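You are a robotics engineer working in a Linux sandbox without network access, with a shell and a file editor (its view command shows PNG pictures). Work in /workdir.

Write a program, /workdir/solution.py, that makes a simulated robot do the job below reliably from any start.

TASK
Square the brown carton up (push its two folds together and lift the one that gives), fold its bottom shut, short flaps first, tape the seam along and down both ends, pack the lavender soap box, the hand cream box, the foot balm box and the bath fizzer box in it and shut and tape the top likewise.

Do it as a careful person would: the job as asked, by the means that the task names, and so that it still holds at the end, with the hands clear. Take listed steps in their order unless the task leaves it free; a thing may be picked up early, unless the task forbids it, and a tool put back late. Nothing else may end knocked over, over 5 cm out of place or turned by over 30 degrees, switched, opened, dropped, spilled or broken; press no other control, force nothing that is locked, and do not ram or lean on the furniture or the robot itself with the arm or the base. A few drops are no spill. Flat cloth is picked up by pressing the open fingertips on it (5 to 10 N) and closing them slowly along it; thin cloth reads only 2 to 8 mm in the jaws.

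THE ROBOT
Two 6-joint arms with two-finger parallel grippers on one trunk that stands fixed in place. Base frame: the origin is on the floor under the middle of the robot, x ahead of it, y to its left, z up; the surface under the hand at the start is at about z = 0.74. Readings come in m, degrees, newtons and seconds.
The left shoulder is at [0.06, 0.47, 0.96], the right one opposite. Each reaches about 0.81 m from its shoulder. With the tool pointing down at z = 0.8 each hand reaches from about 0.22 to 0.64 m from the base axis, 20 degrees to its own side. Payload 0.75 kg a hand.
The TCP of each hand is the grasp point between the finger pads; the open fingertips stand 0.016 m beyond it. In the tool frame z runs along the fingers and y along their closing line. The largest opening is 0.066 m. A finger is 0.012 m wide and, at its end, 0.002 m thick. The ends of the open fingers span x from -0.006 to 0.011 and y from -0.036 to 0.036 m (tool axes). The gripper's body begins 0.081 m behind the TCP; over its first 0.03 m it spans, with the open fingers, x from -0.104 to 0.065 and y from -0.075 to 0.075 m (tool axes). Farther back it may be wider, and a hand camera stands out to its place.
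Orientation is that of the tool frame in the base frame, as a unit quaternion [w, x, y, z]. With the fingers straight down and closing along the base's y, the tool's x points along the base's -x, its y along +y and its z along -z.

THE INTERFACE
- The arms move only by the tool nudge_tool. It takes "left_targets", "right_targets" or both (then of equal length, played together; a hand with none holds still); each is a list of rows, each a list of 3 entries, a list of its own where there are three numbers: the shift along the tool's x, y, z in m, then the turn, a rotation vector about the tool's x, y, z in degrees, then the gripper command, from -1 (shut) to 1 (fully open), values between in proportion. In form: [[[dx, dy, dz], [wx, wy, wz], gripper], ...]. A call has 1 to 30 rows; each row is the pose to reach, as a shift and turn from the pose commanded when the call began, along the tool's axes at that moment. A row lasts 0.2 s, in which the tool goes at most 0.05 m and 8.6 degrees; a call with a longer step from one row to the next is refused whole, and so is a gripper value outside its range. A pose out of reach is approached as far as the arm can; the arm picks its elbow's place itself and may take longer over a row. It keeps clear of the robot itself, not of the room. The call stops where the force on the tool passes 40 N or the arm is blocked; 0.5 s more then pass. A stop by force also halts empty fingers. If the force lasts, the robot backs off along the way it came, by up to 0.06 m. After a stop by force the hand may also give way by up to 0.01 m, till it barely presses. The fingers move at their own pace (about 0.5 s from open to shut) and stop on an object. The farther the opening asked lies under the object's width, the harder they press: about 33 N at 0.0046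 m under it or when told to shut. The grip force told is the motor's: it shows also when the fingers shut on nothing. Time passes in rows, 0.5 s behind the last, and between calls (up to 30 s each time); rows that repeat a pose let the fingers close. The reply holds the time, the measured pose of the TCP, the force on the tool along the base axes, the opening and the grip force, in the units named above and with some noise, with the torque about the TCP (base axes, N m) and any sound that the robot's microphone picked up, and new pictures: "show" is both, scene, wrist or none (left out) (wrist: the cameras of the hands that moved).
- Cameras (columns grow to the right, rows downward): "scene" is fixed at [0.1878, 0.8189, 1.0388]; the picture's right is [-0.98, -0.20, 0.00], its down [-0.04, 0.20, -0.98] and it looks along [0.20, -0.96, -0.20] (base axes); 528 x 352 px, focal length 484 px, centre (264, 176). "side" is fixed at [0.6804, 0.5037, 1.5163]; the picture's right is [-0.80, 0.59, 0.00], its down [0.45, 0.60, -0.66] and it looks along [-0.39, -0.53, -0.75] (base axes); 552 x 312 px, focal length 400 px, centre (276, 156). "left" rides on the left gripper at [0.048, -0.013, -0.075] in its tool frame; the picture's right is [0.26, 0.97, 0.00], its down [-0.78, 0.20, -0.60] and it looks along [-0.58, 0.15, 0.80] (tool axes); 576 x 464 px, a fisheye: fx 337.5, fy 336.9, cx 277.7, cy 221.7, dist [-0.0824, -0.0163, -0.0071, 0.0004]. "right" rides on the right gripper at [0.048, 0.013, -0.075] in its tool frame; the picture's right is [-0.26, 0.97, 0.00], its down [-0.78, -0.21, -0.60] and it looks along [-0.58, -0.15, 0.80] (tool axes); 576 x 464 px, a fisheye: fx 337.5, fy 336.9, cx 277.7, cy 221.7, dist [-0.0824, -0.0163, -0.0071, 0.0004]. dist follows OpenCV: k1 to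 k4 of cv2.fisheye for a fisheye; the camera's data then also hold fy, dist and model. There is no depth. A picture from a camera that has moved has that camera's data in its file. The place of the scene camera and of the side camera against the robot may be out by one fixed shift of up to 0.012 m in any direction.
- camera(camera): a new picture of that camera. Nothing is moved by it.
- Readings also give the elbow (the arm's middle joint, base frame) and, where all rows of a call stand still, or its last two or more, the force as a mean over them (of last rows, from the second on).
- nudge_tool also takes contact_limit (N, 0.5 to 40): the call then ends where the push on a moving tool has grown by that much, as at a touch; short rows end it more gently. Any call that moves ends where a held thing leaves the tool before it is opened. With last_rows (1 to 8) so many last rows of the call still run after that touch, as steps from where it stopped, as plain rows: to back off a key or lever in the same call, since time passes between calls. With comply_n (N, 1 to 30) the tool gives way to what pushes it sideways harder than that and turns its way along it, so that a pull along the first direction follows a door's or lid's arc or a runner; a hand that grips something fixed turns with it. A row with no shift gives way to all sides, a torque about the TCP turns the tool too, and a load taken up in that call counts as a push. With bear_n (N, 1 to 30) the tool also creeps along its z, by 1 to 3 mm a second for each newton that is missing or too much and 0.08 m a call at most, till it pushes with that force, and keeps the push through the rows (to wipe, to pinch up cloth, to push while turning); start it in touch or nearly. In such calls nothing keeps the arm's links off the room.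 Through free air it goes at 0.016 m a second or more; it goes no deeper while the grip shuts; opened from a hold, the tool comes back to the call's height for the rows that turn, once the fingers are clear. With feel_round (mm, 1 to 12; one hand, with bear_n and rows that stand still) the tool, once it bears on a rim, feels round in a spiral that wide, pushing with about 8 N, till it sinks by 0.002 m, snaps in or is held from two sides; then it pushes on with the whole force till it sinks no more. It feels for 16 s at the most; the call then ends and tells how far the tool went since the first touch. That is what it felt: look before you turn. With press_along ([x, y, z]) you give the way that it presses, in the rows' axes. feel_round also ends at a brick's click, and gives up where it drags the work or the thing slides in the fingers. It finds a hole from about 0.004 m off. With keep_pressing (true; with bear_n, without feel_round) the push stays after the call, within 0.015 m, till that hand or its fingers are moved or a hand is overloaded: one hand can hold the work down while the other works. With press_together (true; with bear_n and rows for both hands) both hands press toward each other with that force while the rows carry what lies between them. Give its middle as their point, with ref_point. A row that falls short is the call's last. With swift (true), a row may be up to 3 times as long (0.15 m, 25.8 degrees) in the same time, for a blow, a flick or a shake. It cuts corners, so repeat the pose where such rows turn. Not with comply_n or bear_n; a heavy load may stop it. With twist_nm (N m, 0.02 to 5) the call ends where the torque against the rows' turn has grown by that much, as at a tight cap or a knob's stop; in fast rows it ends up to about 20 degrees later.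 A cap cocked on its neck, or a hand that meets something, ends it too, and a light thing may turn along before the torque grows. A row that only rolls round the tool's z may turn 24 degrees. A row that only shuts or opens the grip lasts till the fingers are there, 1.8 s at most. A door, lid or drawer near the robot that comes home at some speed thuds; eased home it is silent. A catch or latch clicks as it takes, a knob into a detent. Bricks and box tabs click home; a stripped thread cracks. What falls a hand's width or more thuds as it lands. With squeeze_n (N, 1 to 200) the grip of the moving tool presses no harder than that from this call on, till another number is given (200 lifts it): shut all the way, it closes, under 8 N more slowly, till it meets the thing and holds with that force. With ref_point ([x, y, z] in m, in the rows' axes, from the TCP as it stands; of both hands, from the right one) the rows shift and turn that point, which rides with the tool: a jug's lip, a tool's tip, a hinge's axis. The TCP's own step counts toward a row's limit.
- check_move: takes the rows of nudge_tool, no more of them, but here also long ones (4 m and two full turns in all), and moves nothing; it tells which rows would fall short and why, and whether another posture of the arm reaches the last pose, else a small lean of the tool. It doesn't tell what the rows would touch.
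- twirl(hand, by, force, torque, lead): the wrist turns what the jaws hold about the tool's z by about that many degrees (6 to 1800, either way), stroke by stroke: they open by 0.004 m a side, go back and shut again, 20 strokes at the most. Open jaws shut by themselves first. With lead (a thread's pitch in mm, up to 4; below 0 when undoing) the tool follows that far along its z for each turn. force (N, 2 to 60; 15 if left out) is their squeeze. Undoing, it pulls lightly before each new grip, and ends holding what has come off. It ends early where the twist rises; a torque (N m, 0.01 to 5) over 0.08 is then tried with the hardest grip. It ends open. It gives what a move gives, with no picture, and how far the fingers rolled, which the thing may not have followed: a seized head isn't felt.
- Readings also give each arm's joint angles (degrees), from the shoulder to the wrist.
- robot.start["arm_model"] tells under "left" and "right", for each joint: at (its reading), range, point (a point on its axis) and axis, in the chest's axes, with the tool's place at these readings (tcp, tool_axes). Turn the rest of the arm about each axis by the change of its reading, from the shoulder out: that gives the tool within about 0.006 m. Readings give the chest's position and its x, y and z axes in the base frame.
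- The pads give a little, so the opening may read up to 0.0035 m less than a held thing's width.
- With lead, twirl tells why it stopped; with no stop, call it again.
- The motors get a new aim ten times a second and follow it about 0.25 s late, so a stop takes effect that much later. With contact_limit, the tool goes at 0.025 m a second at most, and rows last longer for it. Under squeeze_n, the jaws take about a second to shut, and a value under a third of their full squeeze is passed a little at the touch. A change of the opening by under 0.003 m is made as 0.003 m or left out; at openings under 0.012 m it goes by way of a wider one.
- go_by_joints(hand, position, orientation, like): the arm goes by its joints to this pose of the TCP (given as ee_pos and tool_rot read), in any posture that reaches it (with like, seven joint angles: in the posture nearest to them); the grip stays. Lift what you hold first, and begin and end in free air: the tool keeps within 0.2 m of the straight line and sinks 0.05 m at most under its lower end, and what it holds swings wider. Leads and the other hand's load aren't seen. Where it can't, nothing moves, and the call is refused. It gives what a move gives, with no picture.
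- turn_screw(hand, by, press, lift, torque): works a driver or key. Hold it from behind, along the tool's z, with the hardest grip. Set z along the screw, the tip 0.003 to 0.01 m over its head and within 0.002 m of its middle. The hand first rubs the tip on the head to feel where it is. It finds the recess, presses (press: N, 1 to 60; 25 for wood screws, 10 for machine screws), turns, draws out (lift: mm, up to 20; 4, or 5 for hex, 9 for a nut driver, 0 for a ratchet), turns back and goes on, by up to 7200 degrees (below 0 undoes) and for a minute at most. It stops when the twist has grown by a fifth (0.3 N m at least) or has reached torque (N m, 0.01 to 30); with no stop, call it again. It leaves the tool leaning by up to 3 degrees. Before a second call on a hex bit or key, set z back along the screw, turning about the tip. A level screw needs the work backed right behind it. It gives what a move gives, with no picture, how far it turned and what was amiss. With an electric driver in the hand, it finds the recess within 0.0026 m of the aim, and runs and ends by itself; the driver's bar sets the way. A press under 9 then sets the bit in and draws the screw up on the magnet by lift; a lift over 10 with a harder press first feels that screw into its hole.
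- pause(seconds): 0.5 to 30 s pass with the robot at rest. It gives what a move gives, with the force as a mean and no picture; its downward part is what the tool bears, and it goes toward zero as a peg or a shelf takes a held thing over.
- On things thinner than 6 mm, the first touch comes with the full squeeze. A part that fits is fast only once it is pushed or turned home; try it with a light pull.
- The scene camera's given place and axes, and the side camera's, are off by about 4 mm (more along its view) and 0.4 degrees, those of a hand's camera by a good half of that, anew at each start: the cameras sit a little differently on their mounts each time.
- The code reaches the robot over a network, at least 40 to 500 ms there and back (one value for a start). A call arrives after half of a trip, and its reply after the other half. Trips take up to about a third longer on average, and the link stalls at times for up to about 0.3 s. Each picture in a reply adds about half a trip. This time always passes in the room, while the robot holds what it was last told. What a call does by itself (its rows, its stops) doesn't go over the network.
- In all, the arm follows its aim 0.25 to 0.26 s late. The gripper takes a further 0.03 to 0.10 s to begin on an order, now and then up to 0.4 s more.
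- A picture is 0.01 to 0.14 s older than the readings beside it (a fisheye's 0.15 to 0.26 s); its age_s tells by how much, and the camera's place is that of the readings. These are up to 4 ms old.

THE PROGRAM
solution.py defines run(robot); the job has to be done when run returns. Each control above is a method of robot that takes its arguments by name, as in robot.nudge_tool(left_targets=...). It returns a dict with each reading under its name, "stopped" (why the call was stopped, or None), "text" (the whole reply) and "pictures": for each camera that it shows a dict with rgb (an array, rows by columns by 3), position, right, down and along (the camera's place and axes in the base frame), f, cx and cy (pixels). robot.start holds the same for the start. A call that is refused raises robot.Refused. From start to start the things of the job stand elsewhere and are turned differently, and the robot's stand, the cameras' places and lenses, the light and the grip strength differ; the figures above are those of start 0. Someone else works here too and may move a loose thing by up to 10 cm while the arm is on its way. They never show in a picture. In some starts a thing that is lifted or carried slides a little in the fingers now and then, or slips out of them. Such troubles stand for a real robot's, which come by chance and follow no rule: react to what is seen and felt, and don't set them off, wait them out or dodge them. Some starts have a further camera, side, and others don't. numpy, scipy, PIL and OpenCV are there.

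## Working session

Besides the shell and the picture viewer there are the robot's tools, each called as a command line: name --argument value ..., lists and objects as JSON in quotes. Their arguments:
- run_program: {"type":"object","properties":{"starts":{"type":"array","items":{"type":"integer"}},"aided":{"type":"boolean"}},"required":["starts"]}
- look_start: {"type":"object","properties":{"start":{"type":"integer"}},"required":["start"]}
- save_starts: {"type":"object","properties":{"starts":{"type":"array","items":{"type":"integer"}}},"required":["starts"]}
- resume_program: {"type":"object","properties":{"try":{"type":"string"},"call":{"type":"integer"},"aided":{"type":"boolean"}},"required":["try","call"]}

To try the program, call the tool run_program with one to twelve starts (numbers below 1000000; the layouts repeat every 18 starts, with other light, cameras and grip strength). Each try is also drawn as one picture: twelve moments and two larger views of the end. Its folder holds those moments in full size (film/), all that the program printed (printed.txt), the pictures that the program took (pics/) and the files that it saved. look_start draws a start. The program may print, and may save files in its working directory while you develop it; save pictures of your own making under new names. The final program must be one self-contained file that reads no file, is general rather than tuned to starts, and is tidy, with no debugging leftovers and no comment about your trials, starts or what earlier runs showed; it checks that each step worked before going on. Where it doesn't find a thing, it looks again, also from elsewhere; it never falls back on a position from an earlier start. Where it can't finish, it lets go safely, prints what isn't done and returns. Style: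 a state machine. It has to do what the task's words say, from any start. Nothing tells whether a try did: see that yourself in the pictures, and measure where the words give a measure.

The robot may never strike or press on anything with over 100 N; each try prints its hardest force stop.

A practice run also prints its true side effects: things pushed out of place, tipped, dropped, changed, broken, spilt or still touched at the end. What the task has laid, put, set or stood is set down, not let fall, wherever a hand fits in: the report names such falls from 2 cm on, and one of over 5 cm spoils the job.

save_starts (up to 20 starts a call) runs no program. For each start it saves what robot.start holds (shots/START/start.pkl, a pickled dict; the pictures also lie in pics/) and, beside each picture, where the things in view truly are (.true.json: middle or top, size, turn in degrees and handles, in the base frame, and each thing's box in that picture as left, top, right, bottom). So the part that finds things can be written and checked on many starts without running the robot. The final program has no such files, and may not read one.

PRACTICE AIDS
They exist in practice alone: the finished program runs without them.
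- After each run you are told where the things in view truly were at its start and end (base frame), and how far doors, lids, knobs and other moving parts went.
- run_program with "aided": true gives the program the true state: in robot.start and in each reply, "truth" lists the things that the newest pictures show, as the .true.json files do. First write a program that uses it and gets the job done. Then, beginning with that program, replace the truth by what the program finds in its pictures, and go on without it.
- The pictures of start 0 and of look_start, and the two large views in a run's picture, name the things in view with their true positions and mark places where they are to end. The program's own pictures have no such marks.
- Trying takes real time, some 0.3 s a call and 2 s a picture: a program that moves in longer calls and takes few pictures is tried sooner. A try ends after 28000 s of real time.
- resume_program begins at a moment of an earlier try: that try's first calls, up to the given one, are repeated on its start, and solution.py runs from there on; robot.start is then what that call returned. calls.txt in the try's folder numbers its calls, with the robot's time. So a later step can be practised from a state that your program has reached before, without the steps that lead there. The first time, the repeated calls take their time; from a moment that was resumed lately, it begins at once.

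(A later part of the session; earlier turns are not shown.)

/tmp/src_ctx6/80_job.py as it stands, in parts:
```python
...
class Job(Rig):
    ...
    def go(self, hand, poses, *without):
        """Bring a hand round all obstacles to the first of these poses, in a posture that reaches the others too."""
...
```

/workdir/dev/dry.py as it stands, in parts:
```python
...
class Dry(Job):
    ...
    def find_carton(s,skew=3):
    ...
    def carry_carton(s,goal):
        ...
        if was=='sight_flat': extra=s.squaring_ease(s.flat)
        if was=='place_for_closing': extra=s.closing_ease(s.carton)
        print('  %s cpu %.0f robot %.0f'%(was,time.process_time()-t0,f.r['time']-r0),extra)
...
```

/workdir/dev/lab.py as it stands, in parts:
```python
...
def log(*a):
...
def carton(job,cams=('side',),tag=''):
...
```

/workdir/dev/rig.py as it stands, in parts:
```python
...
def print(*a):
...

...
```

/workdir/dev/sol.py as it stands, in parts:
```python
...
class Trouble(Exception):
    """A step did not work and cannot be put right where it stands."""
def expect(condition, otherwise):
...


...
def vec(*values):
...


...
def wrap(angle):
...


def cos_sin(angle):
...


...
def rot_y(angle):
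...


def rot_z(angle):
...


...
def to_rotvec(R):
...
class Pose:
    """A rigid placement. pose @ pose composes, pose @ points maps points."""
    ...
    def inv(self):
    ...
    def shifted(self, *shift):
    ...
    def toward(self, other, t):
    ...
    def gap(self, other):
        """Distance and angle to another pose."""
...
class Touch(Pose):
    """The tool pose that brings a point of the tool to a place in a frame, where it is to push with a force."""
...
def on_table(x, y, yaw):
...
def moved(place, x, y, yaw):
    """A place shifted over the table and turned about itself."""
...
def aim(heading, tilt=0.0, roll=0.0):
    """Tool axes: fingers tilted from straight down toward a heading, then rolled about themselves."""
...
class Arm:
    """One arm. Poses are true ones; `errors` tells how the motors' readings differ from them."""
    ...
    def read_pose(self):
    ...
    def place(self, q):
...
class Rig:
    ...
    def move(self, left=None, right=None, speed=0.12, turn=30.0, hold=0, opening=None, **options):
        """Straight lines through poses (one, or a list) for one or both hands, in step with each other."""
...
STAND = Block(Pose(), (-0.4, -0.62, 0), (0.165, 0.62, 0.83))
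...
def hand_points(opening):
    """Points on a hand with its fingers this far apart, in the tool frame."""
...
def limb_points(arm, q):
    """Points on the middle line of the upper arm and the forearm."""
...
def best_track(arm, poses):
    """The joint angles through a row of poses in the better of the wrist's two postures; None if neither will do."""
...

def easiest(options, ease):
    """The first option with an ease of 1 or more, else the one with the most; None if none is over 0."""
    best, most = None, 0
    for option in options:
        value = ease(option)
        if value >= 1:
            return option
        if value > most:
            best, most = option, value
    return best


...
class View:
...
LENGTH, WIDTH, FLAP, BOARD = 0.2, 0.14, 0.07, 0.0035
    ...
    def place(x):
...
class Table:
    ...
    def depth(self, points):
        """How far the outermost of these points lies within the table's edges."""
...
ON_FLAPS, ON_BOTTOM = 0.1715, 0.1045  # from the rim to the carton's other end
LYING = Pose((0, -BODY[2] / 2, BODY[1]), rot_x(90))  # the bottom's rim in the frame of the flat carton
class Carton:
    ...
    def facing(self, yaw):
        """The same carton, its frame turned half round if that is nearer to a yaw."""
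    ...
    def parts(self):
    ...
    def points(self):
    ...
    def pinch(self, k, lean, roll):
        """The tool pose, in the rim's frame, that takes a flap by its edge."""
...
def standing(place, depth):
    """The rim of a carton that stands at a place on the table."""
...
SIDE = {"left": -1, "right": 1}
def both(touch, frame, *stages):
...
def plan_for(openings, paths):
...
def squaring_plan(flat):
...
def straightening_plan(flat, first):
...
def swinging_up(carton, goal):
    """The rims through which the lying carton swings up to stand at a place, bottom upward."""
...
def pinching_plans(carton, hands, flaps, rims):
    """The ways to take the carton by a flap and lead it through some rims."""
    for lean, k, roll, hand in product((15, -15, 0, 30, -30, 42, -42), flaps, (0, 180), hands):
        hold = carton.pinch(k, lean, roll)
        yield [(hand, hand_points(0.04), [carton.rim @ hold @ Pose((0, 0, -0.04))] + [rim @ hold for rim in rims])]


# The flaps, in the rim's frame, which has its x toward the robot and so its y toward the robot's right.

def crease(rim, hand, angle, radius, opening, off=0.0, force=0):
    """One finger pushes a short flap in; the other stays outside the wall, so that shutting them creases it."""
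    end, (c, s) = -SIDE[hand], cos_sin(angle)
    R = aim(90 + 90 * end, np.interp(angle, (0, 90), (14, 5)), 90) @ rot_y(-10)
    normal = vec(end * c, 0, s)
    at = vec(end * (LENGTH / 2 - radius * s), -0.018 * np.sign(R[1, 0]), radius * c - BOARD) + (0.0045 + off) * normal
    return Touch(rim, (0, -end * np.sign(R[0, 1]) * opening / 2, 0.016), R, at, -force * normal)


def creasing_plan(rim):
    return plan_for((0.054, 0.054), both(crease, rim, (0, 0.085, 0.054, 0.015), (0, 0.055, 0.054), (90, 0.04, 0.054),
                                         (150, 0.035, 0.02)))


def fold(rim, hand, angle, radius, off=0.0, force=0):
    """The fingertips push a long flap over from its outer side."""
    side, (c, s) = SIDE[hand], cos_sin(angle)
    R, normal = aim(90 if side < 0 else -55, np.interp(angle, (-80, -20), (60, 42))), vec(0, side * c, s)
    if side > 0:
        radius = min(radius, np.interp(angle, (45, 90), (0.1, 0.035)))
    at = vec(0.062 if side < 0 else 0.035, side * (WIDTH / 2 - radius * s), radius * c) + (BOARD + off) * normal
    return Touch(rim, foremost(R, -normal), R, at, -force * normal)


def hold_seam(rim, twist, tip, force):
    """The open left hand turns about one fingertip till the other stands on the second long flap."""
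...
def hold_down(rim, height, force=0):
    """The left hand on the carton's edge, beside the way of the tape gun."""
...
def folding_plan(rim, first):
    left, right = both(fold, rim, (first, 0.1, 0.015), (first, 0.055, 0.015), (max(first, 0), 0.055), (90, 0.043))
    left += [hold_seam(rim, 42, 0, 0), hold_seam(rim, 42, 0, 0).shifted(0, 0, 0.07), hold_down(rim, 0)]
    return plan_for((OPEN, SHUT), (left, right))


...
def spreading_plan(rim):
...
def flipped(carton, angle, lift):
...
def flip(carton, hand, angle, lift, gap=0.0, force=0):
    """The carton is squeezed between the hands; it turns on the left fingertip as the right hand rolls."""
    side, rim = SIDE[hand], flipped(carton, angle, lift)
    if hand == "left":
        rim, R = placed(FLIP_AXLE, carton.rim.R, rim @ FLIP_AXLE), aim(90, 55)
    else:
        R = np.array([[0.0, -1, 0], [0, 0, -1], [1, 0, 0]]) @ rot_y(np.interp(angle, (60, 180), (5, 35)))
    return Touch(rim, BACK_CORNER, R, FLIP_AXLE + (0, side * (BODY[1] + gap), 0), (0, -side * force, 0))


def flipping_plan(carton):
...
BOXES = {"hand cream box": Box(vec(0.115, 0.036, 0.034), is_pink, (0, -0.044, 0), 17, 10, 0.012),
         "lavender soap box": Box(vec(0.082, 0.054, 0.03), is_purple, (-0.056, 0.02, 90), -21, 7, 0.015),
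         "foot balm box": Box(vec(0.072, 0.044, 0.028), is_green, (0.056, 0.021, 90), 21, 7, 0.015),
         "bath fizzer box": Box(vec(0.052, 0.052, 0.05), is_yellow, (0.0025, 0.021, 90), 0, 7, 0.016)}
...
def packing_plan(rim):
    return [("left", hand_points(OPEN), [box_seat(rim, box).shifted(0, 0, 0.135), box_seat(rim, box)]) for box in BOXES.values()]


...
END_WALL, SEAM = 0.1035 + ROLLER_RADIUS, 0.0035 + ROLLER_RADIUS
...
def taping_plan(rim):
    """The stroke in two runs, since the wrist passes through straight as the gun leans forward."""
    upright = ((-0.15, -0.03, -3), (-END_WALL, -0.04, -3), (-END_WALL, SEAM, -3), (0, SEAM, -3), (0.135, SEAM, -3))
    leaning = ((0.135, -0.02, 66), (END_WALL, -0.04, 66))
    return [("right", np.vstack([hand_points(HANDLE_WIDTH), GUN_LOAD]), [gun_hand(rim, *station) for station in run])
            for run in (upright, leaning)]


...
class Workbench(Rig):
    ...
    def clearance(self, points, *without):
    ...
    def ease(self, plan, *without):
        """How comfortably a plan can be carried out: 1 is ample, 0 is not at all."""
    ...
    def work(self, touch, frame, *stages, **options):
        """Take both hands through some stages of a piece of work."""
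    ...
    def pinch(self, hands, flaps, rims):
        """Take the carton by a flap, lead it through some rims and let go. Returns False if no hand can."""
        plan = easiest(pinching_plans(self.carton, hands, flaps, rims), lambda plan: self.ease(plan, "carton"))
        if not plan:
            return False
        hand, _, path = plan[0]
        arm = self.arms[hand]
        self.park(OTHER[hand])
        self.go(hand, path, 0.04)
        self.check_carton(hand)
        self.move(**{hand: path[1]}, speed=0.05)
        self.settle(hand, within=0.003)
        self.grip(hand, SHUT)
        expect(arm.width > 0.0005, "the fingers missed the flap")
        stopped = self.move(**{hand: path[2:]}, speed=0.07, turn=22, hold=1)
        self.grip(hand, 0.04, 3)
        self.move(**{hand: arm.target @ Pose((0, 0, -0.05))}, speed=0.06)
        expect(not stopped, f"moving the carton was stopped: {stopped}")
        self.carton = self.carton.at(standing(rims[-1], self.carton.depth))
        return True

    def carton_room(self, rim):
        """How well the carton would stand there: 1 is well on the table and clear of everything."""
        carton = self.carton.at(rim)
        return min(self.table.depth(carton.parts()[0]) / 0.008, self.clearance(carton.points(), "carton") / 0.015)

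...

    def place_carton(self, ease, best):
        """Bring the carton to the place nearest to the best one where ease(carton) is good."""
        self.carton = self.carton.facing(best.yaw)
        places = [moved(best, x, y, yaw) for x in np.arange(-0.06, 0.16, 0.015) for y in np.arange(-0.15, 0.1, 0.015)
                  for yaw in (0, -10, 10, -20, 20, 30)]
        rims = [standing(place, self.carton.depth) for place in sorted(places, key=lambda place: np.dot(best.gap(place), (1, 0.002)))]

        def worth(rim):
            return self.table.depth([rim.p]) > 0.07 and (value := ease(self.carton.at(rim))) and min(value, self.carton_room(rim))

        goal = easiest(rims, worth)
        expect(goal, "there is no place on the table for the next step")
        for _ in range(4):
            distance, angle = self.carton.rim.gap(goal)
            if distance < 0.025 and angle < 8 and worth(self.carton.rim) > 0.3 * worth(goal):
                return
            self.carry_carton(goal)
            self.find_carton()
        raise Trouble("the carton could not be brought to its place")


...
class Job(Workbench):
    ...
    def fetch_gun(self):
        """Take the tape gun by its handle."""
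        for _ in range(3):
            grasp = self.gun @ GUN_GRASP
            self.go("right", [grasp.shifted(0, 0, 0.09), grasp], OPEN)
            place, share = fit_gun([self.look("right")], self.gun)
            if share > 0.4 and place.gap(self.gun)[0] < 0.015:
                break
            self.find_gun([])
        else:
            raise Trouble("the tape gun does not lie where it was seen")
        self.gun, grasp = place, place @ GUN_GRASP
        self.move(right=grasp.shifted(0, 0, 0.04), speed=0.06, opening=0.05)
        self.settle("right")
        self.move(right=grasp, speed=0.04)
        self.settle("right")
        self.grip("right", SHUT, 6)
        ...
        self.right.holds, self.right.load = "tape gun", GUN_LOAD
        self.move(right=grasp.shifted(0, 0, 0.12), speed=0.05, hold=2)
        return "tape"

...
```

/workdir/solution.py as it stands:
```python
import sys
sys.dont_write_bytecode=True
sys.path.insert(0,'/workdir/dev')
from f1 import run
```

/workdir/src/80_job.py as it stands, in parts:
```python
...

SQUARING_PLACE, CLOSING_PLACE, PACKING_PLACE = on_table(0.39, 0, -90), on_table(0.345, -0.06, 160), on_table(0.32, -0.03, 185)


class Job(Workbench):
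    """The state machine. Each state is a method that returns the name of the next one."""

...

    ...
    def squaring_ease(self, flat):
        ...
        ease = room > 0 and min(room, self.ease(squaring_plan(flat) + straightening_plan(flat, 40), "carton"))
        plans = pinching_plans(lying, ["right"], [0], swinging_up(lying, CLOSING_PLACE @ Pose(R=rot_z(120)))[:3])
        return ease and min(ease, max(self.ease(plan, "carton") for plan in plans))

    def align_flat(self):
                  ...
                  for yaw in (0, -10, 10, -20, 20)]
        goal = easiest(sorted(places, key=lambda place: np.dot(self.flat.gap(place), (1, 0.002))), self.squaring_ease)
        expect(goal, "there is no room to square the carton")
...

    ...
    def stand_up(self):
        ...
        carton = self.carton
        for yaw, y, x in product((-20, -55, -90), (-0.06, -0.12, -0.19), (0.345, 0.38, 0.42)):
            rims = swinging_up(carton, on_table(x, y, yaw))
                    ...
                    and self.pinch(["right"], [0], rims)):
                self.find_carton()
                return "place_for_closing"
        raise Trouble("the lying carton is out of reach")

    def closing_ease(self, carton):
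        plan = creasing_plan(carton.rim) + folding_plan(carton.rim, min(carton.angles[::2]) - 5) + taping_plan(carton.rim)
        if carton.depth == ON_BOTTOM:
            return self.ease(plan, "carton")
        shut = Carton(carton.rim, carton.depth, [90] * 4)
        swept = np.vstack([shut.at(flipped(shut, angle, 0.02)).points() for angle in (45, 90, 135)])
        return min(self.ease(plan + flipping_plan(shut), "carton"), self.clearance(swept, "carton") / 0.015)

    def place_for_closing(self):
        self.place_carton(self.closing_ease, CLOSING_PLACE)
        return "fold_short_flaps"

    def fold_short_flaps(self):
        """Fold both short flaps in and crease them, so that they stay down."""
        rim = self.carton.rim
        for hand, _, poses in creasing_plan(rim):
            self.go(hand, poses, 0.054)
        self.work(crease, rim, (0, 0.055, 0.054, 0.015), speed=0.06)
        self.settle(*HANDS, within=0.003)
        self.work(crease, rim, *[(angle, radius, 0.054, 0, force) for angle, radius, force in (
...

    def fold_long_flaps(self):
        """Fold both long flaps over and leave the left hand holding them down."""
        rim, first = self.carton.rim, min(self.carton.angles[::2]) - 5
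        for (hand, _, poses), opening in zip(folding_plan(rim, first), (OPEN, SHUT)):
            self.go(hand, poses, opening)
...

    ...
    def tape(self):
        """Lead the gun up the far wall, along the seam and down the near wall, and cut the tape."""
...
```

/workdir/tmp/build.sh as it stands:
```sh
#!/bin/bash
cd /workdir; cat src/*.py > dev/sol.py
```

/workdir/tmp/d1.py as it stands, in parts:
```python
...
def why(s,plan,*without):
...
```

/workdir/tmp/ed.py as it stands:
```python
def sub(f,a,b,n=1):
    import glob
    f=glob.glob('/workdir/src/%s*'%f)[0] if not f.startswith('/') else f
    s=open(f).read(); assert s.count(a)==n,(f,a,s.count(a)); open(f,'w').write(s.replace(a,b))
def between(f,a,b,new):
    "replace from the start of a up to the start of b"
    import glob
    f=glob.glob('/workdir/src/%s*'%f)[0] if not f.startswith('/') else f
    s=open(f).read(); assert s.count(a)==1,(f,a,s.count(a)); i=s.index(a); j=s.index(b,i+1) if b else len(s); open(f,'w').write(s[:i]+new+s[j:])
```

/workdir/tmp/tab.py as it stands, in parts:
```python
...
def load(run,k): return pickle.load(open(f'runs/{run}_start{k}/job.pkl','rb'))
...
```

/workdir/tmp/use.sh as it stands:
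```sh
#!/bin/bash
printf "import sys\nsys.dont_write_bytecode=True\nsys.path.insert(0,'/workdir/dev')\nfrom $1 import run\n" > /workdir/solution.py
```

```bash
cd /workdir/tmp; python3 - <<'EOF'
from ed import *
sub('61',"    left += [hold_seam(rim, 42, 0, 0), hold_seam(rim, 42, 0, 0).shifted(0, 0, 0.07), hold_down(rim, 0)]\n",
"    held = hold_seam(rim, 42, 0, 0)\n    left += [hold_seam(rim, 21, 0, 0), held, held.shifted(0, 0, 0.07), held.toward(hold_down(rim, 0.06), 0.5), hold_down(rim, 0)]\n")
sub('61',"[1, 0, 0]]) @ rot_y(np.interp(angle, (60, 180), (5, 35)))","[1, 0, 0]]) @ rot_z(20) @ rot_y(np.interp(angle, (60, 180), (5, 35)))")
sub('65',"(0, SEAM, -3), (0.135, SEAM, -3))","(0, SEAM, -3), (0.09, SEAM, -3))")
sub('61',"(0, 0.085, 0.054, 0.015), (0, 0.055, 0.054)","(0, 0.08, 0.054, 0.012), (0, 0.055, 0.054)")
sub('61',"np.interp(angle, (0, 90), (14, 5))","np.interp(angle, (0, 90), (10, 5))")
EOF
cd ..; bash tmp/build.sh; cat > tmp/d2.py <<'EOF'
from d1 import *
s,state=pickle.load(open('/tmp/dry%s.pkl'%sys.argv[1],'rb'))
def show(name,f,yaws):
    print(name)
    xs=np.arange(.44,.27,-.02); ys=np.arange(.06,-.2,-.02)
    print('     '+'  '.join('yaw%4d'%w+' '*(len(ys)-7) for w in yaws))
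    for x in xs: print('%.2f '%x+'  '.join(''.join((lambda e:'.' if e<=0 else '#' if e>=1 else str(int(e*10)))(f(on_table(x,y,w))) for y in ys) for w in yaws))
E=lambda p:s.ease(p,'carton','tray',*BOXES)
R=lambda p,d:standing(p,d)
Y=(130,145,160,175,190)
show('bottom crease',lambda p:E(creasing_plan(R(p,ON_FLAPS))),Y)
show('bottom fold+tape',lambda p:E(folding_plan(R(p,ON_FLAPS),-5)+taping_plan(R(p,ON_FLAPS))),Y)
show('flip',lambda p:E(flipping_plan(Carton(R(p,ON_FLAPS),ON_FLAPS,[90]*4))),Y)
show('top all',lambda p:E(creasing_plan(R(p,ON_BOTTOM))+folding_plan(R(p,ON_BOTTOM),-85)+taping_plan(R(p,ON_BOTTOM))),Y)
show('pack',lambda p:E(packing_plan(R(p,ON_BOTTOM))+spreading_plan(R(p,ON_BOTTOM))),(160,175,190,205,220))
EOF
python3 tmp/d2.py 1
```

```text
bottom crease
     yaw 130        yaw 145        yaw 160        yaw 175        yaw 190      
0.44 .......57....  .............  .............  .............  .............
0.42 .....4###3...  .............  .............  .............  .............
0.40 ...18####9...  ........57...  .............  .............  .............
0.38 ..4#######4..  ......39##...  .............  .............  .............
0.36 .6########9..  .....7####5..  .........6...  .............  .............
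0.34 7##########3.  ...29#####9..  .......4##...  .............  .............
0.32 ###########8.  ..3########1.  ......7###4..  .............  .............
0.30 ############.  .4#########6.  ....09####7..  ........70...  .............
0.28 ############3  4##########9.  ...1#######..  ......09#1...  .............
bottom fold+tape
     yaw 130        yaw 145        yaw 160        yaw 175        yaw 190      
0.44 .............  ....1........  .....48##4...  .............  .............
0.42 .............  .....13......  ...6######5..  .............  .............
0.40 .............  ......06.....  .5#########5.  .........47#5  .............
0.38 .............  ........4....  9###########4  ......27####9  .............
0.36 .............  .........2...  #############  ......#######  .............
0.34 .............  ..........2..  7779#########  ......#######  .............
0.32 .............  .............  33479########  ......#######  .............
0.30 .............  .............  ......#######  ......#######  .............
0.28 .............  .............  .......######  .....########  .............
flip
     yaw 130        yaw 145        yaw 160        yaw 175        yaw 190      
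0.44 .............  .............  .........0...  ....######3..  58####8664...
0.42 .............  .............  ........#61..  ....######3..  ######86640..
0.40 .............  .............  .......#9872.  .....#####3..  ######86652..
0.38 .............  .............  .......755442  .....#####422  ######866531.
0.36 .............  .............  ......4311123  ....######987  #######97531.
0.34 .............  .............  .....30......  ....####99877  #######97642.
0.32 .............  .............  .............  ....###887777  #######976431
0.30 .............  .............  .............  ....#87666667  #######976530
0.28 .............  .............  .............  ...#754334333  .111111111...
top all
     yaw 130        yaw 145        yaw 160        yaw 175        yaw 190      
0.44 .............  .............  .............  .............  .............
0.42 .............  .............  .............  .............  .............
0.40 .............  .............  .............  .............  .............
0.38 .............  .............  ........4#0..  .............  .............
0.36 .............  .............  .......06#6..  .............  .............
0.34 .............  .............  .........99..  .............  .............
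0.32 .............  .............  .............  .............  .............
0.30 .............  .............  .............  .............  .............
0.28 .............  .............  .............  .............  .............
pack
     yaw 160        yaw 175        yaw 190        yaw 205        yaw 220      
0.44 .............  .............  .............  .............  .............
0.42 2............  2............  .............  .............  .............
0.40 #............  #............  62...........  .............  .............
0.38 88...........  #8...........  ##...........  .73..........  .............
0.36 575..........  ##6..........  ##8..........  63...........  ...0.........
0.34 146..........  ###1.........  ###4.........  2............  .0253........
0.32 .035.........  ###8.........  ####.........  .............  2579#........
0.30 ...10........  ####3........  ####6........  .............  888886.......
0.28 ....0........  ####8........  #####........  .............  333333.......
```

```bash
cd /workdir/tmp; python3 - <<'EOF'
from ed import *
between('61','def crease(','def fold(rim','''def crease(carton, hand, angle, radius, opening, off=0.0, force=0):
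    """One finger pushes a short flap in; the other stays outside the wall, so that shutting them creases it."""
    end, (c, s) = -SIDE[hand], cos_sin(angle)
    lean, aside = (18, 0.02) if max(carton.angles[::2]) < -45 else (10, -0.018)
    R, normal = aim(90 + 90 * end, np.interp(angle, (0, 90), (10, 5)), 90) @ rot_y(-lean), vec(end * c, 0, s)
    at = vec(end * (LENGTH / 2 - radius * s), aside * np.sign(R[1, 0]), radius * c - BOARD) + (0.0045 + off) * normal
    return Touch(carton.rim, (0, -end * np.sign(R[0, 1]) * opening / 2, 0.016), R, at, -force * normal)


def creasing_plan(carton):
    return plan_for((0.054, 0.054), both(crease, carton, (0, 0.08, 0.054, 0.012), (0, 0.055, 0.054), (90, 0.04, 0.054),
                                         (150, 0.035, 0.02)))


''')
sub('62',"shifted(0, 0, 0.135)","shifted(0, 0, 0.12)")
EOF
cd ..; bash tmp/build.sh; python3 - <<'EOF'
s=open('/workdir/tmp/d2.py').read()
s=s[:s.index("Y=(130")]+'''
C=lambda p,d,a=0:Carton(R(p,d),d,[a,0,a,0])
show('bottom crease',lambda p:E(creasing_plan(C(p,ON_FLAPS))),(70,90,110,130,145))
Y=(145,152,160,168,175,182)
show('bottom fold+tape+flip',lambda p:E(folding_plan(R(p,ON_FLAPS),-5)+taping_plan(R(p,ON_FLAPS))+flipping_plan(Carton(R(p,ON_FLAPS),ON_FLAPS,[90]*4))),Y)
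show('top crease',lambda p:E(creasing_plan(C(p,ON_BOTTOM,-80))),Y)
show('top fold',lambda p:E(folding_plan(R(p,ON_BOTTOM),-85)),Y)
show('top tape up',lambda p:E(taping_plan(R(p,ON_BOTTOM))[:1]),Y)
show('top tape lean',lambda p:E(taping_plan(R(p,ON_BOTTOM))[1:]),Y)
show('pack',lambda p:E(packing_plan(R(p,ON_BOTTOM))+spreading_plan(R(p,ON_BOTTOM))),(160,170,180,190,200))
'''
open('/workdir/tmp/d2.py','w').write(s)
EOF
python3 tmp/d2.py 1
```

```text
bottom crease
     yaw  70        yaw  90        yaw 110        yaw 130        yaw 145      
0.44 .0480........  ######5......  .4######.....  .......57....  .............
0.42 .159#0.......  #######3.....  4#######8....  .....4###3...  .............
0.40 .26###.......  ########0....  #########5...  ...18####9...  ........57...
0.38 047###9......  ########9....  ##########...  ..4#######4..  ......39##...
0.36 159####7.....  #########6...  ##########7..  .6########9..  .....7####5..
0.34 37######4....  ##########0..  ###########0.  7##########3.  ...29#####9..
0.32 59#######....  ##########7..  ###########7.  ###########8.  ..3########1.
0.30 8########7...  ###########1.  ############.  ############.  .4#########6.
0.28 ##########1..  ###########7.  ############4  ############3  4##########9.
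bottom fold+tape+flip
     yaw 145        yaw 152        yaw 160        yaw 168        yaw 175        yaw 182      
0.44 .............  .............  .........0...  .............  .............  .............
0.42 .............  .............  ........#61..  .......2692..  .............  .............
0.40 .............  ........2....  .......#9872.  ......9###874  .........43..  .............
0.38 .............  .............  .......755442  ......####988  ......27##422  ..........22.
0.36 .............  .............  ......4311123  ......#988777  ......####987  .......06972.
0.34 .............  .............  .....30......  ......8665566  ......##99877  ........#9765
0.32 .............  .............  .............  .......322334  ......#887777  ..........765
0.30 .............  .............  .............  .............  ......7666667  ............6
0.28 .............  .............  .............  .............  .....54334333  ............6
top crease
     yaw 145        yaw 152        yaw 160        yaw 168        yaw 175        yaw 182      
0.44 ...7#######..  .....39####1.  ........27#3.  .............  .............  .............
0.42 .3#########7.  ...18######9.  ......39###9.  .........388.  .............  .............
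0.40 6###########1  ..6#########4  ....18######4  .......49###1  .........17#.  .............
0.38 ############8  .8##########9  ...6########9  .....29#####7  .......18###3  .........07#.
0.36 #############  #############  ..8##########  ....6########  ......6#####8  ........6###1
0.34 #############  #############  2############  ..09#########  ....29#######  ......3#####5
0.32 #############  #############  #############  .2###########  ...4#########  .....6######7
0.30 #############  #############  #############  3999999999999  ..67777777777  ....444444444
0.28 #############  7777777777777  2222222222222  0000000000000  .............  .............
top fold
     yaw 145        yaw 152        yaw 160        yaw 168        yaw 175        yaw 182      
0.44 ####7........  ######91.....  #########4...  .....38####3.  ........####7  .......##....
0.42 ######3......  ########3....  864457####4..  ......4#####2  ........#####  .............
0.40 ..#####5.....  #########4...  31...159###4.  ........#####  .........####  .............
0.38 ...#####6....  ##########5..  ......049###3  .........####  .........####  .............
0.36 ....#####7...  ##87668####4.  .......06####  ..........###  .............  .............
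0.34 ......####6..  9631112586652  .........9###  ...........##  .............  .............
0.32 ........4443.  .1.....048#82  ..........#99  ...........##  .............  .............
0.30 .............  ........056..  ...........54  ...........##  .............  .............
0.28 .............  .............  .............  .............  .............  .............
top tape up
     yaw 145        yaw 152        yaw 160        yaw 168        yaw 175        yaw 182      
0.44 ...1...148###  #############  ..17#99999999  .......355555  .............  .............
0.42 .........27##  ##878########  .7###########  ....06#######  .........48##  .............
0.40 ..........17#  4532347######  #############  ..07#########  ......48#####  ..........369
0.38 ...........18  .1....149####  #############  .6###########  ....5########  .......17####
0.36 ............2  ........28###  #############  9############  ..39#########  .....38######
0.34 .............  .........17##  54457########  #############  .7###########  ...18########
0.32 .............  ..........06#  1...147######  #############  #############  ..5##########
0.30 .............  ............7  ......159####  #############  #############  .8###########
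0.28 .............  .............  ........27###  789##########  #############  #############
top tape lean
     yaw 145        yaw 152        yaw 160        yaw 168        yaw 175        yaw 182      
0.44 ..6##########  #############  #############  #############  #############  ###########71
0.42 ..6##########  #############  #############  #############  #############  ###########71
0.40 ..5##########  #############  #############  #############  #############  ###########81
0.38 ..3##########  8############  #############  #############  #############  ###########92
0.36 ..2##########  7############  #############  #############  #############  ############4
0.34 ..0##########  5############  #############  #############  #############  ############8
0.32 ...6666666666  2222222222222  .............  .............  .............  .............
0.30 .............  .............  .............  .............  .............  .............
0.28 .............  .............  .............  .............  .............  .............
pack
     yaw 160        yaw 170        yaw 180        yaw 190        yaw 200      
0.44 .............  .............  .............  .............  .............
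0.42 5............  5............  5............  .............  .............
0.40 #3...........  #3...........  #4...........  65...........  .5...........
0.38 8#...........  ##...........  ##0..........  ##3..........  4#6..........
0.36 577..........  ##8..........  ##8..........  ###..........  ###2.........
0.34 1463.........  ###3.........  ###5.........  ###7.........  ##74.........
0.32 .035.........  ###9.........  ####.........  ####2........  9630.........
0.30 ...14........  ####5........  ####6........  ####8........  41...........
0.28 ....0........  #####........  #####........  #####3.......  .............
```

```bash
cd /workdir/tmp; python3 - <<'EOF'
from ed import *
between('80','SQUARING_PLACE, CLOSING','class Job','''SQUARING_PLACE, CREASING_PLACE = on_table(0.39, 0, -90), on_table(0.38, -0.1, 110)
CLOSING_PLACE, PACKING_PLACE = on_table(0.375, -0.11, 165), on_table(0.32, 0.01, 185)


''')
sub('80',"CLOSING_PLACE @ Pose(R=rot_z(120))","CREASING_PLACE @ Pose(R=rot_z(180))")
sub('80',"product((-20, -55, -90), (-0.06, -0.12, -0.19), (0.345, 0.38, 0.42))","product((-70, -90), (-0.1, -0.14, -0.06, -0.19), (0.38, 0.35, 0.42))")
sub('80','''                return "place_for_closing"
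        raise Trouble("the lying''','''                return "fold_short_flaps"
        raise Trouble("the lying''')
between('80','    def closing_ease','        self.work(crease, rim, (0, 0.055, 0.054, 0.015)','''    def closing_ease(self, carton):
        """For the bottom: long flaps, tape and turning over. For the top, where it cannot be moved in between: all flaps and tape."""
        plan = folding_plan(carton.rim, min(carton.angles[::2]) - 5) + taping_plan(carton.rim)
        if carton.depth == ON_BOTTOM:
            return self.ease(creasing_plan(carton) + plan, "carton")
        shut = Carton(carton.rim, carton.depth, [90] * 4)
        swept = np.vstack([shut.at(flipped(shut, angle, 0.02)).points() for angle in (45, 90, 135)])
        return min(self.ease(plan + flipping_plan(shut), "carton"), self.clearance(swept, "carton") / 0.015)

    def fold_short_flaps(self):
        """Fold both short flaps in and crease them, so that they stay down."""
        if self.carton.depth == ON_FLAPS:
            self.place_carton(lambda carton: self.ease(creasing_plan(carton), "carton"), CREASING_PLACE)
        else:
            self.place_carton(self.closing_ease, CLOSING_PLACE)
        carton = self.carton
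        for hand, _, poses in creasing_plan(carton):
            self.go(hand, poses, 0.054)
''')
s=open('/workdir/src/80_job.py').read().replace("self.work(crease, rim,","self.work(crease, carton,"); open('/workdir/src/80_job.py','w').write(s)
sub('80','''        rim, first = self.carton.rim, min(self.carton.angles[::2]) - 5
''','''        self.find_carton()
        if self.carton.depth == ON_FLAPS:
            self.place_carton(self.closing_ease, CLOSING_PLACE)
        rim, first = self.carton.rim, min(self.carton.angles[::2]) - 5
''')
sub('80','''        return "place_for_closing"

    def clear_carton''','''        return "fold_short_flaps"

    def clear_carton''')
sub('80',"0, 0, 0.135","0, 0, 0.12",2)
between('70','    def place_carton',None,'''    def place_carton(self, ease, best):
        """Unless ease(carton) is good where it stands, bring the carton to the nearest place to the best one where it is."""
        def worth(rim):
            return self.table.depth([rim.p]) > 0.06 and (value := ease(self.carton.at(rim))) and min(value, self.carton_room(rim))

        self.carton = self.carton.facing(best.yaw)
        if worth(self.carton.rim) > 0.6:
            return
        places = [moved(best, x, y, yaw) for x in np.arange(-0.09, 0.1, 0.01) for y in np.arange(-0.1, 0.1, 0.0125)
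                  for yaw in range(-20, 21, 5)]
        goal = easiest((standing(place, self.carton.depth) for place in by_distance(places, best)), worth)
        expect(goal, "there is no place on the table for the next step")
        for _ in range(4):
            self.carry_carton(goal)
            self.find_carton()
            self.carton = self.carton.facing(best.yaw)
            if worth(self.carton.rim) > 0.3 * worth(goal):
                return
        raise Trouble("the carton could not be brought to its place")
''')
sub('70',"return min(self.table.depth(carton.parts()[0]) / 0.008, self.clearance","return min(self.table.depth([rim.p]) / 0.01 - 5, self.clearance")
sub('70',"return self.table.depth([rim.p]) > 0.06 and (value := ease(self.carton.at(rim))) and min(value, self.carton_room(rim))","value = ease(self.carton.at(rim))\n            return value > 0 and min(value, self.carton_room(rim))")
sub('80',"sorted(places, key=lambda place: np.dot(self.flat.gap(place), (1, 0.002)))","by_distance(places, self.flat)")
sub('25','def easiest(','''def by_distance(places, origin):
    return sorted(places, key=lambda place: np.linalg.norm(place.p - origin.p) + 0.002 * abs(wrap(place.yaw - origin.yaw)))


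def easiest(''')
sub('/workdir/dev/dry.py',"was=='place_for_closing'","was=='fold_long_flaps'")
EOF
cd ..; bash tmp/build.sh; timeout 550 python3 dev/dry.py 053 1 0 2
```

```text
=== layout 1
  gun [ 0.468 -0.438  0.74 ] 0 table [ 0.125 -0.705] [0.895 0.485]
  take_stock cpu 8 robot 0 
    slide ['left'] [0.422 0.294 0.74 ] 118 -> [0.42 0.34 0.74] 118 True
  clear_tray cpu 0 robot 26 
  align_flat cpu 0 robot 0 
  sight_flat cpu 0 robot 11 1.0
  open_flat cpu 0 robot 41 
  straighten cpu 0 robot 37 
  TROUBLE in stand_up the right hand cannot reach [ 0.409 -0.092  1.012]
=== layout 0
  gun [ 0.419 -0.544  0.74 ] -12 table [ 0.165 -0.8  ] [0.865 0.39 ]
  take_stock cpu 7 robot 0 
    slide ['left'] [0.376 0.188 0.74 ] 147 -> [0.38  0.295 0.74 ] 147 True
  clear_tray cpu 0 robot 28 
    slide ['left', 'right'] [ 0.372 -0.093  0.74 ] -2 -> [ 0.39  -0.075  0.74 ] -80 True
  align_flat cpu 1 robot 26 
  sight_flat cpu 0 robot 10 1.0
  open_flat cpu 1 robot 43 
  straighten cpu 1 robot 37 
  TROUBLE in stand_up the lying carton is out of reach
=== layout 2
  gun [ 0.378 -0.597  0.74 ] 15 table [ 0.175 -0.855] [0.875 0.355]
  take_stock cpu 7 robot 0 
    slide ['left'] [0.384 0.147 0.74 ] 67 -> [0.38 0.25 0.74] 67 True
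  clear_tray cpu 0 robot 25 
    slide ['left', 'right'] [ 0.294 -0.219  0.74 ] -80 -> [ 0.45 -0.06  0.74] -100 False
    slide ['right'] [ 0.294 -0.219  0.74 ] -80 -> [ 0.417 -0.071  0.74 ] -80 True
  align_flat cpu 9 robot 17 
  sight_flat cpu 0 robot 11 0.0
    slide ['left', 'right'] [ 0.417 -0.071  0.74 ] -80 -> [ 0.45 -0.06  0.74] -100 True
  align_flat cpu 3 robot 19 
  sight_flat cpu 0 robot 10 1.0
  open_flat cpu 1 robot 43 
  straighten cpu 1 robot 45 
  TROUBLE in stand_up the right hand cannot reach [ 0.409 -0.092  1.012]
```

```bash
cd /workdir/tmp; python3 - <<'EOF'
from ed import *
between('61','        yield [(hand, hand_points(0.04)','# The flaps, in','''        path, back = [rim @ hold for rim in rims], Pose((0, 0, -0.036))
        yield [(hand, hand_points(0.04), [path[0] @ back] + path + [path[-1] @ back])]


''')
sub('70',"path[2:]}, speed=0.07","path[2:-1]}, speed=0.07")
sub('70',"self.move(**{hand: arm.target @ Pose((0, 0, -0.05))}, speed=0.06)","self.move(**{hand: arm.target @ Pose((0, 0, -0.036))}, speed=0.06)")
EOF
cd ..; bash tmp/build.sh; cat > tmp/d3.py <<'EOF'
from d1 import *
s,state=pickle.load(open('/tmp/dry%s.pkl'%sys.argv[1],'rb'))
def show(name,f,yaws):
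    print(name)
    xs=np.arange(.48,.27,-.02); ys=np.arange(.06,-.2,-.02)
    print('     '+'  '.join('yaw%4d'%w+' '*(len(ys)-7) for w in yaws))
    for x in xs: print('%.2f '%x+'  '.join(''.join((lambda e:'.' if e<=0 else '#' if e>=1 else str(int(e*10)))(f(on_table(x,y,w))) for y in ys) for w in yaws))
class Far:
    def distance(s,p): return 1
s.table=Far()
E=lambda p:s.ease(p,'carton','tray','tape gun',*BOXES)
Y=(-120,-105,-90,-75,-60)
show('square',lambda p:E(squaring_plan(p)+straightening_plan(p,40)),Y)
def up(p,goal):
    c=Carton(p@LYING,ON_FLAPS); return max(E(pl) for pl in pinching_plans(c,['right'],[0],swinging_up(c,goal)))
show('up -70',lambda p:up(p,on_table(.38,-.1,-70)),Y)
show('up near',lambda p:up(p,on_table(.35,-.14,-90)),Y)
EOF
python3 tmp/d3.py 1
```

```text
square
     yaw-120        yaw-105        yaw -90        yaw -75        yaw -60      
0.48 .............  ...1840......  ....5####61..  .....5#####94  .............
0.46 .............  ..1###62.....  ...5######71.  ....7#######8  .............
0.44 .............  ..#####83....  ..5########61  ...7#########  .............
0.42 .............  .#######94...  .3##########6  ..7#######99#  .............
0.40 .............  7########95..  0############  .5######76544  ..1..........
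0.38 .............  ###########4.  #############  2######6420..  .50..........
0.36 .............  ######9888994  #############  #######51....  140..........
0.34 .............  9999999999995  #############  ######84.....  841..........
0.32 .............  .............  #############  ######62.....  000..........
0.30 .............  .............  #############  #####73......  .............
0.28 .............  .............  #############  1111110......  .............
up -70
     yaw-120        yaw-105        yaw -90        yaw -75        yaw -60      
0.48 ...4#########  #############  #############  #############  #############
0.46 ...6#########  #############  #############  #############  #############
0.44 ..07#########  #############  #############  #############  #############
0.42 ..18#########  8888888888888  7666666666666  #########8###  #############
0.40 ..22222222222  .............  .............  1111####724##  #############
0.38 .............  .............  .............  .....##93..56  #############
0.36 .............  .............  .............  .....000.....  ############7
0.34 .............  .............  .............  .............  ######88886..
0.32 .............  .............  .............  .............  1111111......
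0.30 .............  .............  .............  .............  .............
0.28 .............  .............  .............  .............  .............
up near
     yaw-120        yaw-105        yaw -90        yaw -75        yaw -60      
0.48 .497#########  #############  #############  #############  #############
0.46 .6#8#########  #############  #############  #############  #############
0.44 07#9#########  #############  #############  #############  #############
0.42 28###########  8888888899999  ##########766  #############  #############
0.40 2222222236666  0............  .............  86311111123##  #############
0.38 ...........03  .............  .............  00000......36  778##########
0.36 .............  .............  .............  .............  .247########7
0.34 .............  .............  .............  .............  ..147#88886..
0.32 .............  .............  .............  .............  ...1111......
0.30 .............  .............  .............  .............  .............
0.28 .............  .............  .............  .............  .............
```

```bash
cd /workdir; cat > tmp/d4.py <<'EOF'
from d1 import *
s,state=pickle.load(open('/tmp/dry1.pkl','rb'))
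for y in (-.02,-.14):
  c=Carton(on_table(.38,y,-90)@LYING,ON_FLAPS); rims=swinging_up(c,on_table(.38,-.1,-70))
  for lean in (30,42,55,-42,-55):
    for roll in (0,180):
        hold=c.pinch(0,lean,roll); back=Pose((0,0,-.036)); path=[r@hold for r in rims]; path=[path[0]@back]+path[:5:2]+[path[-1]@back]
        print(y,lean,roll,end=''); why(s,[('right',hand_points(.04),path)],'carton')
EOF
python3 tmp/d4.py | cut -c1-200
```

```text
-0.02 30 0   right NOTRACK [[88, 67, 50, -76, 114, -150], [84, 63, 58, -77, 111, -146], [78, 38, 72, -64, 96, -169], [67, 34, 59, -47, 94, -204], None]
-0.02 30 180   right NOTRACK [[88, 67, 50, -76, 114, 30], [84, 63, 58, -77, 111, 34], [78, 38, 72, -64, 96, 11], [67, 34, 59, -47, 94, -24], None]
-0.02 42 0   right NOTRACK [None, [82, 74, 36, -77, 122, -156], [77, 47, 57, -64, 109, -175], [68, 44, 44, -53, 109, -208], None]
-0.02 42 180   right NOTRACK [None, [82, 74, 36, -77, 122, 24], [77, 47, 57, -64, 109, 5], [68, 44, 44, -53, 109, -28], None]
-0.02 55 0   right NOTRACK [None, None, [75, 61, 33, -69, 125, 174], None, None]
-0.02 55 180   right NOTRACK [None, None, [75, 61, 33, -69, 125, -6], None, None]
-0.02 -42 0   right comfort 2.45 room -13 at 0 [-12, 410] [80, 34, 131, 39, -79, 81] [28, 35, 61, 42, 80, 92]
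-0.02 -42 180   right comfort 2.45 room -7 at 0 [-6, 408] [80, 34, 131, 39, -79, -99] [28, 35, 61, 42, 80, -88]
-0.02 -55 0   right NOTRACK [[70, 33, 136, -164, 80, -93], [69, 35, 129, -166, 74, -94], [53, 7, 129, -198, 33, -55], [38, 7, 110, -279, 35, 36], [24, 35, 68, -304, 79, 82]]
-0.02 -55 180   right NOTRACK [[70, 33, 136, -164, 80, 87], [69, 35, 129, -166, 74, 86], [53, 7, 129, -198, 33, 125], [38, 7, 110, -279, 35, 216], [24, 35, 68, -304, 79, 262]]
-0.14 30 0   right NOTRACK [[87, 47, 95, -68, 106, -125], [83, 45, 99, -71, 103, -124], [76, 23, 98, -65, 89, -160], [65, 23, 77, -47, 88, -200], None]
-0.14 30 180   right NOTRACK [[87, 47, 95, -68, 106, 55], [83, 45, 99, -71, 103, 56], [76, 23, 98, -65, 89, 20], [65, 23, 77, -47, 88, -20], None]
-0.14 42 0   right NOTRACK [[84, 53, 82, -63, 115, -129], [80, 50, 88, -65, 111, -127], [75, 30, 88, -62, 101, -163], [66, 32, 67, -51, 101, -201], None]
-0.14 42 180   right NOTRACK [[84, 53, 82, -63, 115, 51], [80, 50, 88, -65, 111, 53], [75, 30, 88, -62, 101, 17], [66, 32, 67, -51, 101, -21], None]
-0.14 55 0   right NOTRACK [[80, 59, 68, -59, 125, -134], [77, 55, 77, -59, 120, -130], [73, 39, 76, -60, 114, -166], [66, 41, 55, -57, 114, -205], None]
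-0.14 55 180   right NOTRACK [[80, 59, 68, -59, 125, 46], [77, 55, 77, -59, 120, 50], [73, 39, 76, -60, 114, 14], [66, 41, 55, -57, 114, -25], None]
-0.14 -42 0   right comfort 0.60 room -13 at 0 [-12, 409] [73, 32, 154, 32, -95, 93] [28, 35, 61, 42, 80, 92]
-0.14 -42 180   right comfort 0.60 room -7 at 0 [-6, 404] [73, 32, 154, 32, -95, -87] [28, 35, 61, 42, 80, -88]
-0.14 -55 0   right NOTRACK [[56, 33, 157, -179, 100, -90], [56, 32, 150, -179, 92, -90], [41, -3, 142, -215, 39, -46], [31, 2, 116, -279, 41, 32], [24, 35, 68, -304, 79, 82]]
-0.14 -55 180   right NOTRACK [[56, 33, 157, -179, 100, 90], [56, 32, 150, -179, 92, 90], [41, -3, 142, -215, 39, 134], [31, 2, 116, -279, 41, 212], [24, 35, 68, -304, 79, 262]]
```

```bash
cd /workdir; cat > dev/f2.py <<'EOF'
from lab import *
def run(robot):
    a=Arm('right',robot.start); P=a.read_pose()
    for x in (.33,.35,.365,.38,.395):
      for lean,roll in ((-42,0),(-42,180),(-30,0),(-30,180)):
        c=Carton(on_table(x,-.05,-90)@LYING,ON_FLAPS); T=c.rim@c.pinch(0,lean,roll); H=T@Pose((0,0,-.036))
        rows=[(P.inv()@t) for t in (H.shifted(0,0,.12),H,T)]
        r=robot.check_move(right_targets=[[s.p.tolist(),to_rotvec(s.R).tolist(),.2] for s in rows])
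        pts=H@hand_points(.04); q=best_track(a,[H])
        log(x,lean,roll,'model %.0f limb %.0f'%(1e3*STAND.distance(pts),1e3*STAND.distance(limb_points(a,q[0]))-35 if q else -99),r['text'][:260].replace('\n',' | '))
EOF
bash tmp/use.sh f2
```

```text
(no output)
```

run_program --starts '[1]' --aided true

```text
start 1: the program ran to its end; ended at 6 s after 20 calls; force stops 0; side effects: none; picture: runs/054_start1/film.png
truly, at the start (base frame, m): brown carton middle [0.446, -0.038, 0.742], turned -105.0 degrees; lavender soap box middle [0.355, 0.338, 0.759], turned -62.0 degrees; brown carton inside top [0.403, -0.027, 0.813], turned -105.0 degrees; hand cream box middle [0.432, 0.373, 0.761], turned -62.0 degrees; foot balm box middle [0.416, 0.214, 0.758], turned -62.0 degrees; bath fizzer box middle [0.494, 0.247, 0.769], turned -62.0 degrees; brown carton left bottom flap middle [0.374, 0.012, 0.748], turned to 0.0 degrees (shut 90.0, open 0.0); brown carton front bottom flap middle [0.362, -0.016, 0.742], turned to 0.0 degrees (shut 90.0, open 0.0); brown carton left wall middle [0.454, -0.009, 0.748], turned to 2.0 degrees (shut 90.0, open 0.0); brown carton back bottom flap middle [0.327, -0.152, 0.751], turned to 0.0 degrees (shut 90.0, open 0.0); brown carton back wall middle [0.41, -0.174, 0.751], turned to 178.0 degrees (shut 90.0, open 0.0); brown carton right bottom flap middle [0.323, -0.182, 0.744], turned to -0.0 degrees (shut 90.0, open 0.0); brown carton left top flap middle [0.533, -0.03, 0.748], turned to 0.0 degrees (shut 90.0, open 0.0); brown carton front top flap middle [0.529, -0.06, 0.742], turned to 0.0 degrees (shut 90.0, open 0.0); brown carton right wall middle [0.402, -0.203, 0.744], turned to 2.0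 degrees (shut 90.0, open 0.0); brown carton back top flap middle [0.494, -0.196, 0.751], turned to 0.0 degrees (shut 90.0, open 0.0)
truly, at the end (base frame, m): brown carton middle [0.446, -0.038, 0.742], turned -105.0 degrees; lavender soap box middle [0.355, 0.338, 0.759], turned -62.0 degrees; brown carton inside top [0.403, -0.027, 0.813], turned -105.0 degrees; hand cream box middle [0.432, 0.373, 0.761], turned -62.0 degrees; foot balm box middle [0.416, 0.214, 0.758], turned -62.0 degrees; bath fizzer box middle [0.494, 0.247, 0.769], turned -62.0 degrees; brown carton left bottom flap middle [0.374, 0.012, 0.748], turned to 0.0 degrees (shut 90.0, open 0.0); brown carton front bottom flap middle [0.362, -0.016, 0.742], turned to 0.0 degrees (shut 90.0, open 0.0); brown carton left wall middle [0.454, -0.009, 0.748], turned to 2.0 degrees (shut 90.0, open 0.0); brown carton back bottom flap middle [0.327, -0.152, 0.751], turned to 0.0 degrees (shut 90.0, open 0.0); brown carton back wall middle [0.41, -0.174, 0.751], turned to 178.0 degrees (shut 90.0, open 0.0); brown carton right bottom flap middle [0.323, -0.182, 0.744], turned to -0.0 degrees (shut 90.0, open 0.0); brown carton left top flap middle [0.533, -0.03, 0.748], turned to 0.0 degrees (shut 90.0, open 0.0); brown carton front top flap middle [0.529, -0.06, 0.742], turned to 0.0 degrees (shut 90.0, open 0.0); brown carton right wall middle [0.402, -0.203, 0.744], turned to 2.0 degrees (shut 90.0, open 0.0); brown carton back top flap middle [0.494, -0.196, 0.751], turned to 0.0 degrees (shut 90.0, open 0.0)
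truly, parts that move: brown carton left bottom flap turns from 90 (shut) to 0 (open) degrees: 0 at the start, 0 to 0 on the way, 0 at the end; brown carton front bottom flap turns from 90 (shut) to 0 (open) degrees: 0 at the start, 0 to 0 on the way, 0 at the end; brown carton left wall turns from 90 (shut) to 0 (open) degrees: 2 at the start, 2 to 2 on the way, 2 at the end; brown carton back bottom flap turns from 90 (shut) to 0 (open) degrees: 0 at the start, 0 to 0 on the way, 0 at the end; brown carton back wall turns from 90 (shut) to 0 (open) degrees: 178 at the start, 178 to 178 on the way, 178 at the end; brown carton right bottom flap turns from 90 (shut) to 0 (open) degrees: -0 at the start, -0 to -0 on the way, -0 at the end; brown carton left top flap turns from 90 (shut) to 0 (open) degrees: 0 at the start, 0 to 0 on the way, 0 at the end; brown carton front top flap turns from 90 (shut) to 0 (open) degrees: 0 at the start, 0 to 0 on the way, 0 at the end
```

```bash
cd /workdir; cut -c1-300 $(ls -d runs/* | tail -1)/log.txt
```

```text
0.33 -42 0 model -20 limb 20 right hand would fall short: row 1, 2, 3 (row 1: joint 6 at its end (1 is at the shoulder); short by 0.06 m and 36.0 degrees; no clear posture reaches the last pose from here; it does with the tool turned by [-10.0, 11.0, 0.0] degrees about the base axes)
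0.33 -42 180 model -20 limb 20 right hand would fall short: row 2, 3 (row 2: the arm would meet the robot's body; short by 0.019 m and 0.0 degrees; no clear posture reaches the last pose from here; it does with the tool turned by [-10.0, 11.0, 0.0] degrees about the base axes)
0.33 -30 0 model -20 limb 20 right hand would fall short: row 1, 2, 3 (row 1: joint 6 at its end (1 is at the shoulder); short by 0.062 m and 38.0 degrees; no clear posture reaches the last pose from here; it does with the tool turned by [-7.0, 13.0, 0.0] degrees about the base axes)
0.33 -30 180 model -20 limb 20 right hand would fall short: row 2, 3 (row 2: the arm would meet the robot's body; short by 0.021 m and 0.0 degrees; no clear posture reaches the last pose from here; it does with the tool turned by [-7.0, 13.0, 0.0] degrees about the base axes)
0.35 -42 0 model -20 limb 20 right hand would fall short: row 1, 2, 3 (row 1: joint 6 at its end (1 is at the shoulder); short by 0.053 m and 36.0 degrees; no clear posture reaches the last pose from here; it does with the tool turned by [-10.0, 11.0, 0.0] degrees about the base axes)
0.35 -42 180 model -20 limb 20 right hand would fall short: row 2, 3 (row 2: the arm would meet the robot's body; short by 0.019 m and 0.0 degrees; no clear posture reaches the last pose from here; it does with the tool turned by [-10.0, 11.0, 0.0] degrees about the base axes)
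0.35 -30 0 model -20 limb 20 right hand would fall short: row 1, 2, 3 (row 1: joint 6 at its end (1 is at the shoulder); short by 0.054 m and 38.0 degrees; no clear posture reaches the last pose from here; it does with the tool turned by [-7.0, 13.0, 0.0] degrees about the base axes)
0.35 -30 180 model -20 limb 20 right hand would fall short: row 2, 3 (row 2: the arm would meet the robot's body; short by 0.021 m and 0.0 degrees; no clear posture reaches the last pose from here; it does with the tool turned by [-7.0, 13.0, 0.0] degrees about the base axes)
0.365 -42 0 model -20 limb 20 right hand would fall short: row 1, 2, 3 (row 1: joint 6 at its end (1 is at the shoulder); short by 0.047 m and 36.0 degrees; no clear posture reaches the last pose from here; it does with the tool turned by [-10.0, 11.0, 0.0] degrees about the base axes)
0.365 -42 180 model -20 limb 20 right hand would fall short: row 2, 3 (row 2: the arm would meet the robot's body; short by 0.019 m and 0.0 degrees; no clear posture reaches the last pose from here; it does with the tool turned by [-10.0, 11.0, 0.0] degrees about the base axes)
0.365 -30 0 model -20 limb 20 right hand would fall short: row 1, 2, 3 (row 1: joint 6 at its end (1 is at the shoulder); short by 0.048 m and 38.0 degrees; no clear posture reaches the last pose from here; it does with the tool turned by [-7.0, 13.0, 0.0] degrees about the base axes)
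0.365 -30 180 model -20 limb 20 right hand would fall short: row 2, 3 (row 2: the arm would meet the robot's body; short by 0.021 m and 0.0 degrees; no clear posture reaches the last pose from here; it does with the tool turned by [-7.0, 13.0, 0.0] degrees about the base axes)
0.38 -42 0 model -13 limb 20 right hand would fall short: row 1, 2, 3 (row 1: joint 6 at its end (1 is at the shoulder); short by 0.042 m and 36.0 degrees; another posture of the arm reaches the last pose)
0.38 -42 180 model -7 limb 20 right hand would fall short: row 2, 3 (row 2: the arm would meet the robot's body; short by 0.019 m and 0.0 degrees; another posture of the arm reaches the last pose)
0.38 -30 0 model -20 limb 20 right hand would fall short: row 1, 2, 3 (row 1: joint 6 at its end (1 is at the shoulder); short by 0.043 m and 38.0 degrees; another posture of the arm reaches the last pose)
0.38 -30 180 model -20 limb 20 right hand would fall short: row 2, 3 (row 2: the arm would meet the robot's body; short by 0.021 m and 0.0 degrees; no clear posture reaches the last pose from here; it does with the tool turned by [-7.0, 13.0, 0.0] degrees about the base axes)
0.395 -42 0 model 2 limb 20 right hand would fall short: row 1, 2, 3 (row 1: joint 6 at its end (1 is at the shoulder); short by 0.037 m and 36.0 degrees; another posture of the arm reaches the last pose)
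0.395 -42 180 model 8 limb 20 right hand would fall short: row 2 (row 2: the arm would meet the robot's body; short by 0.018 m and 0.0 degrees; another posture of the arm reaches the last pose)
0.395 -30 0 model -10 limb 20 right hand would fall short: row 1, 2, 3 (row 1: joint 6 at its end (1 is at the shoulder); short by 0.038 m and 38.0 degrees; another posture of the arm reaches the last pose)
0.395 -30 180 model -6 limb 20 right hand would fall short: row 2, 3 (row 2: the arm would meet the robot's body; short by 0.021 m and 0.0 degrees; another posture of the arm reaches the last pose)
```

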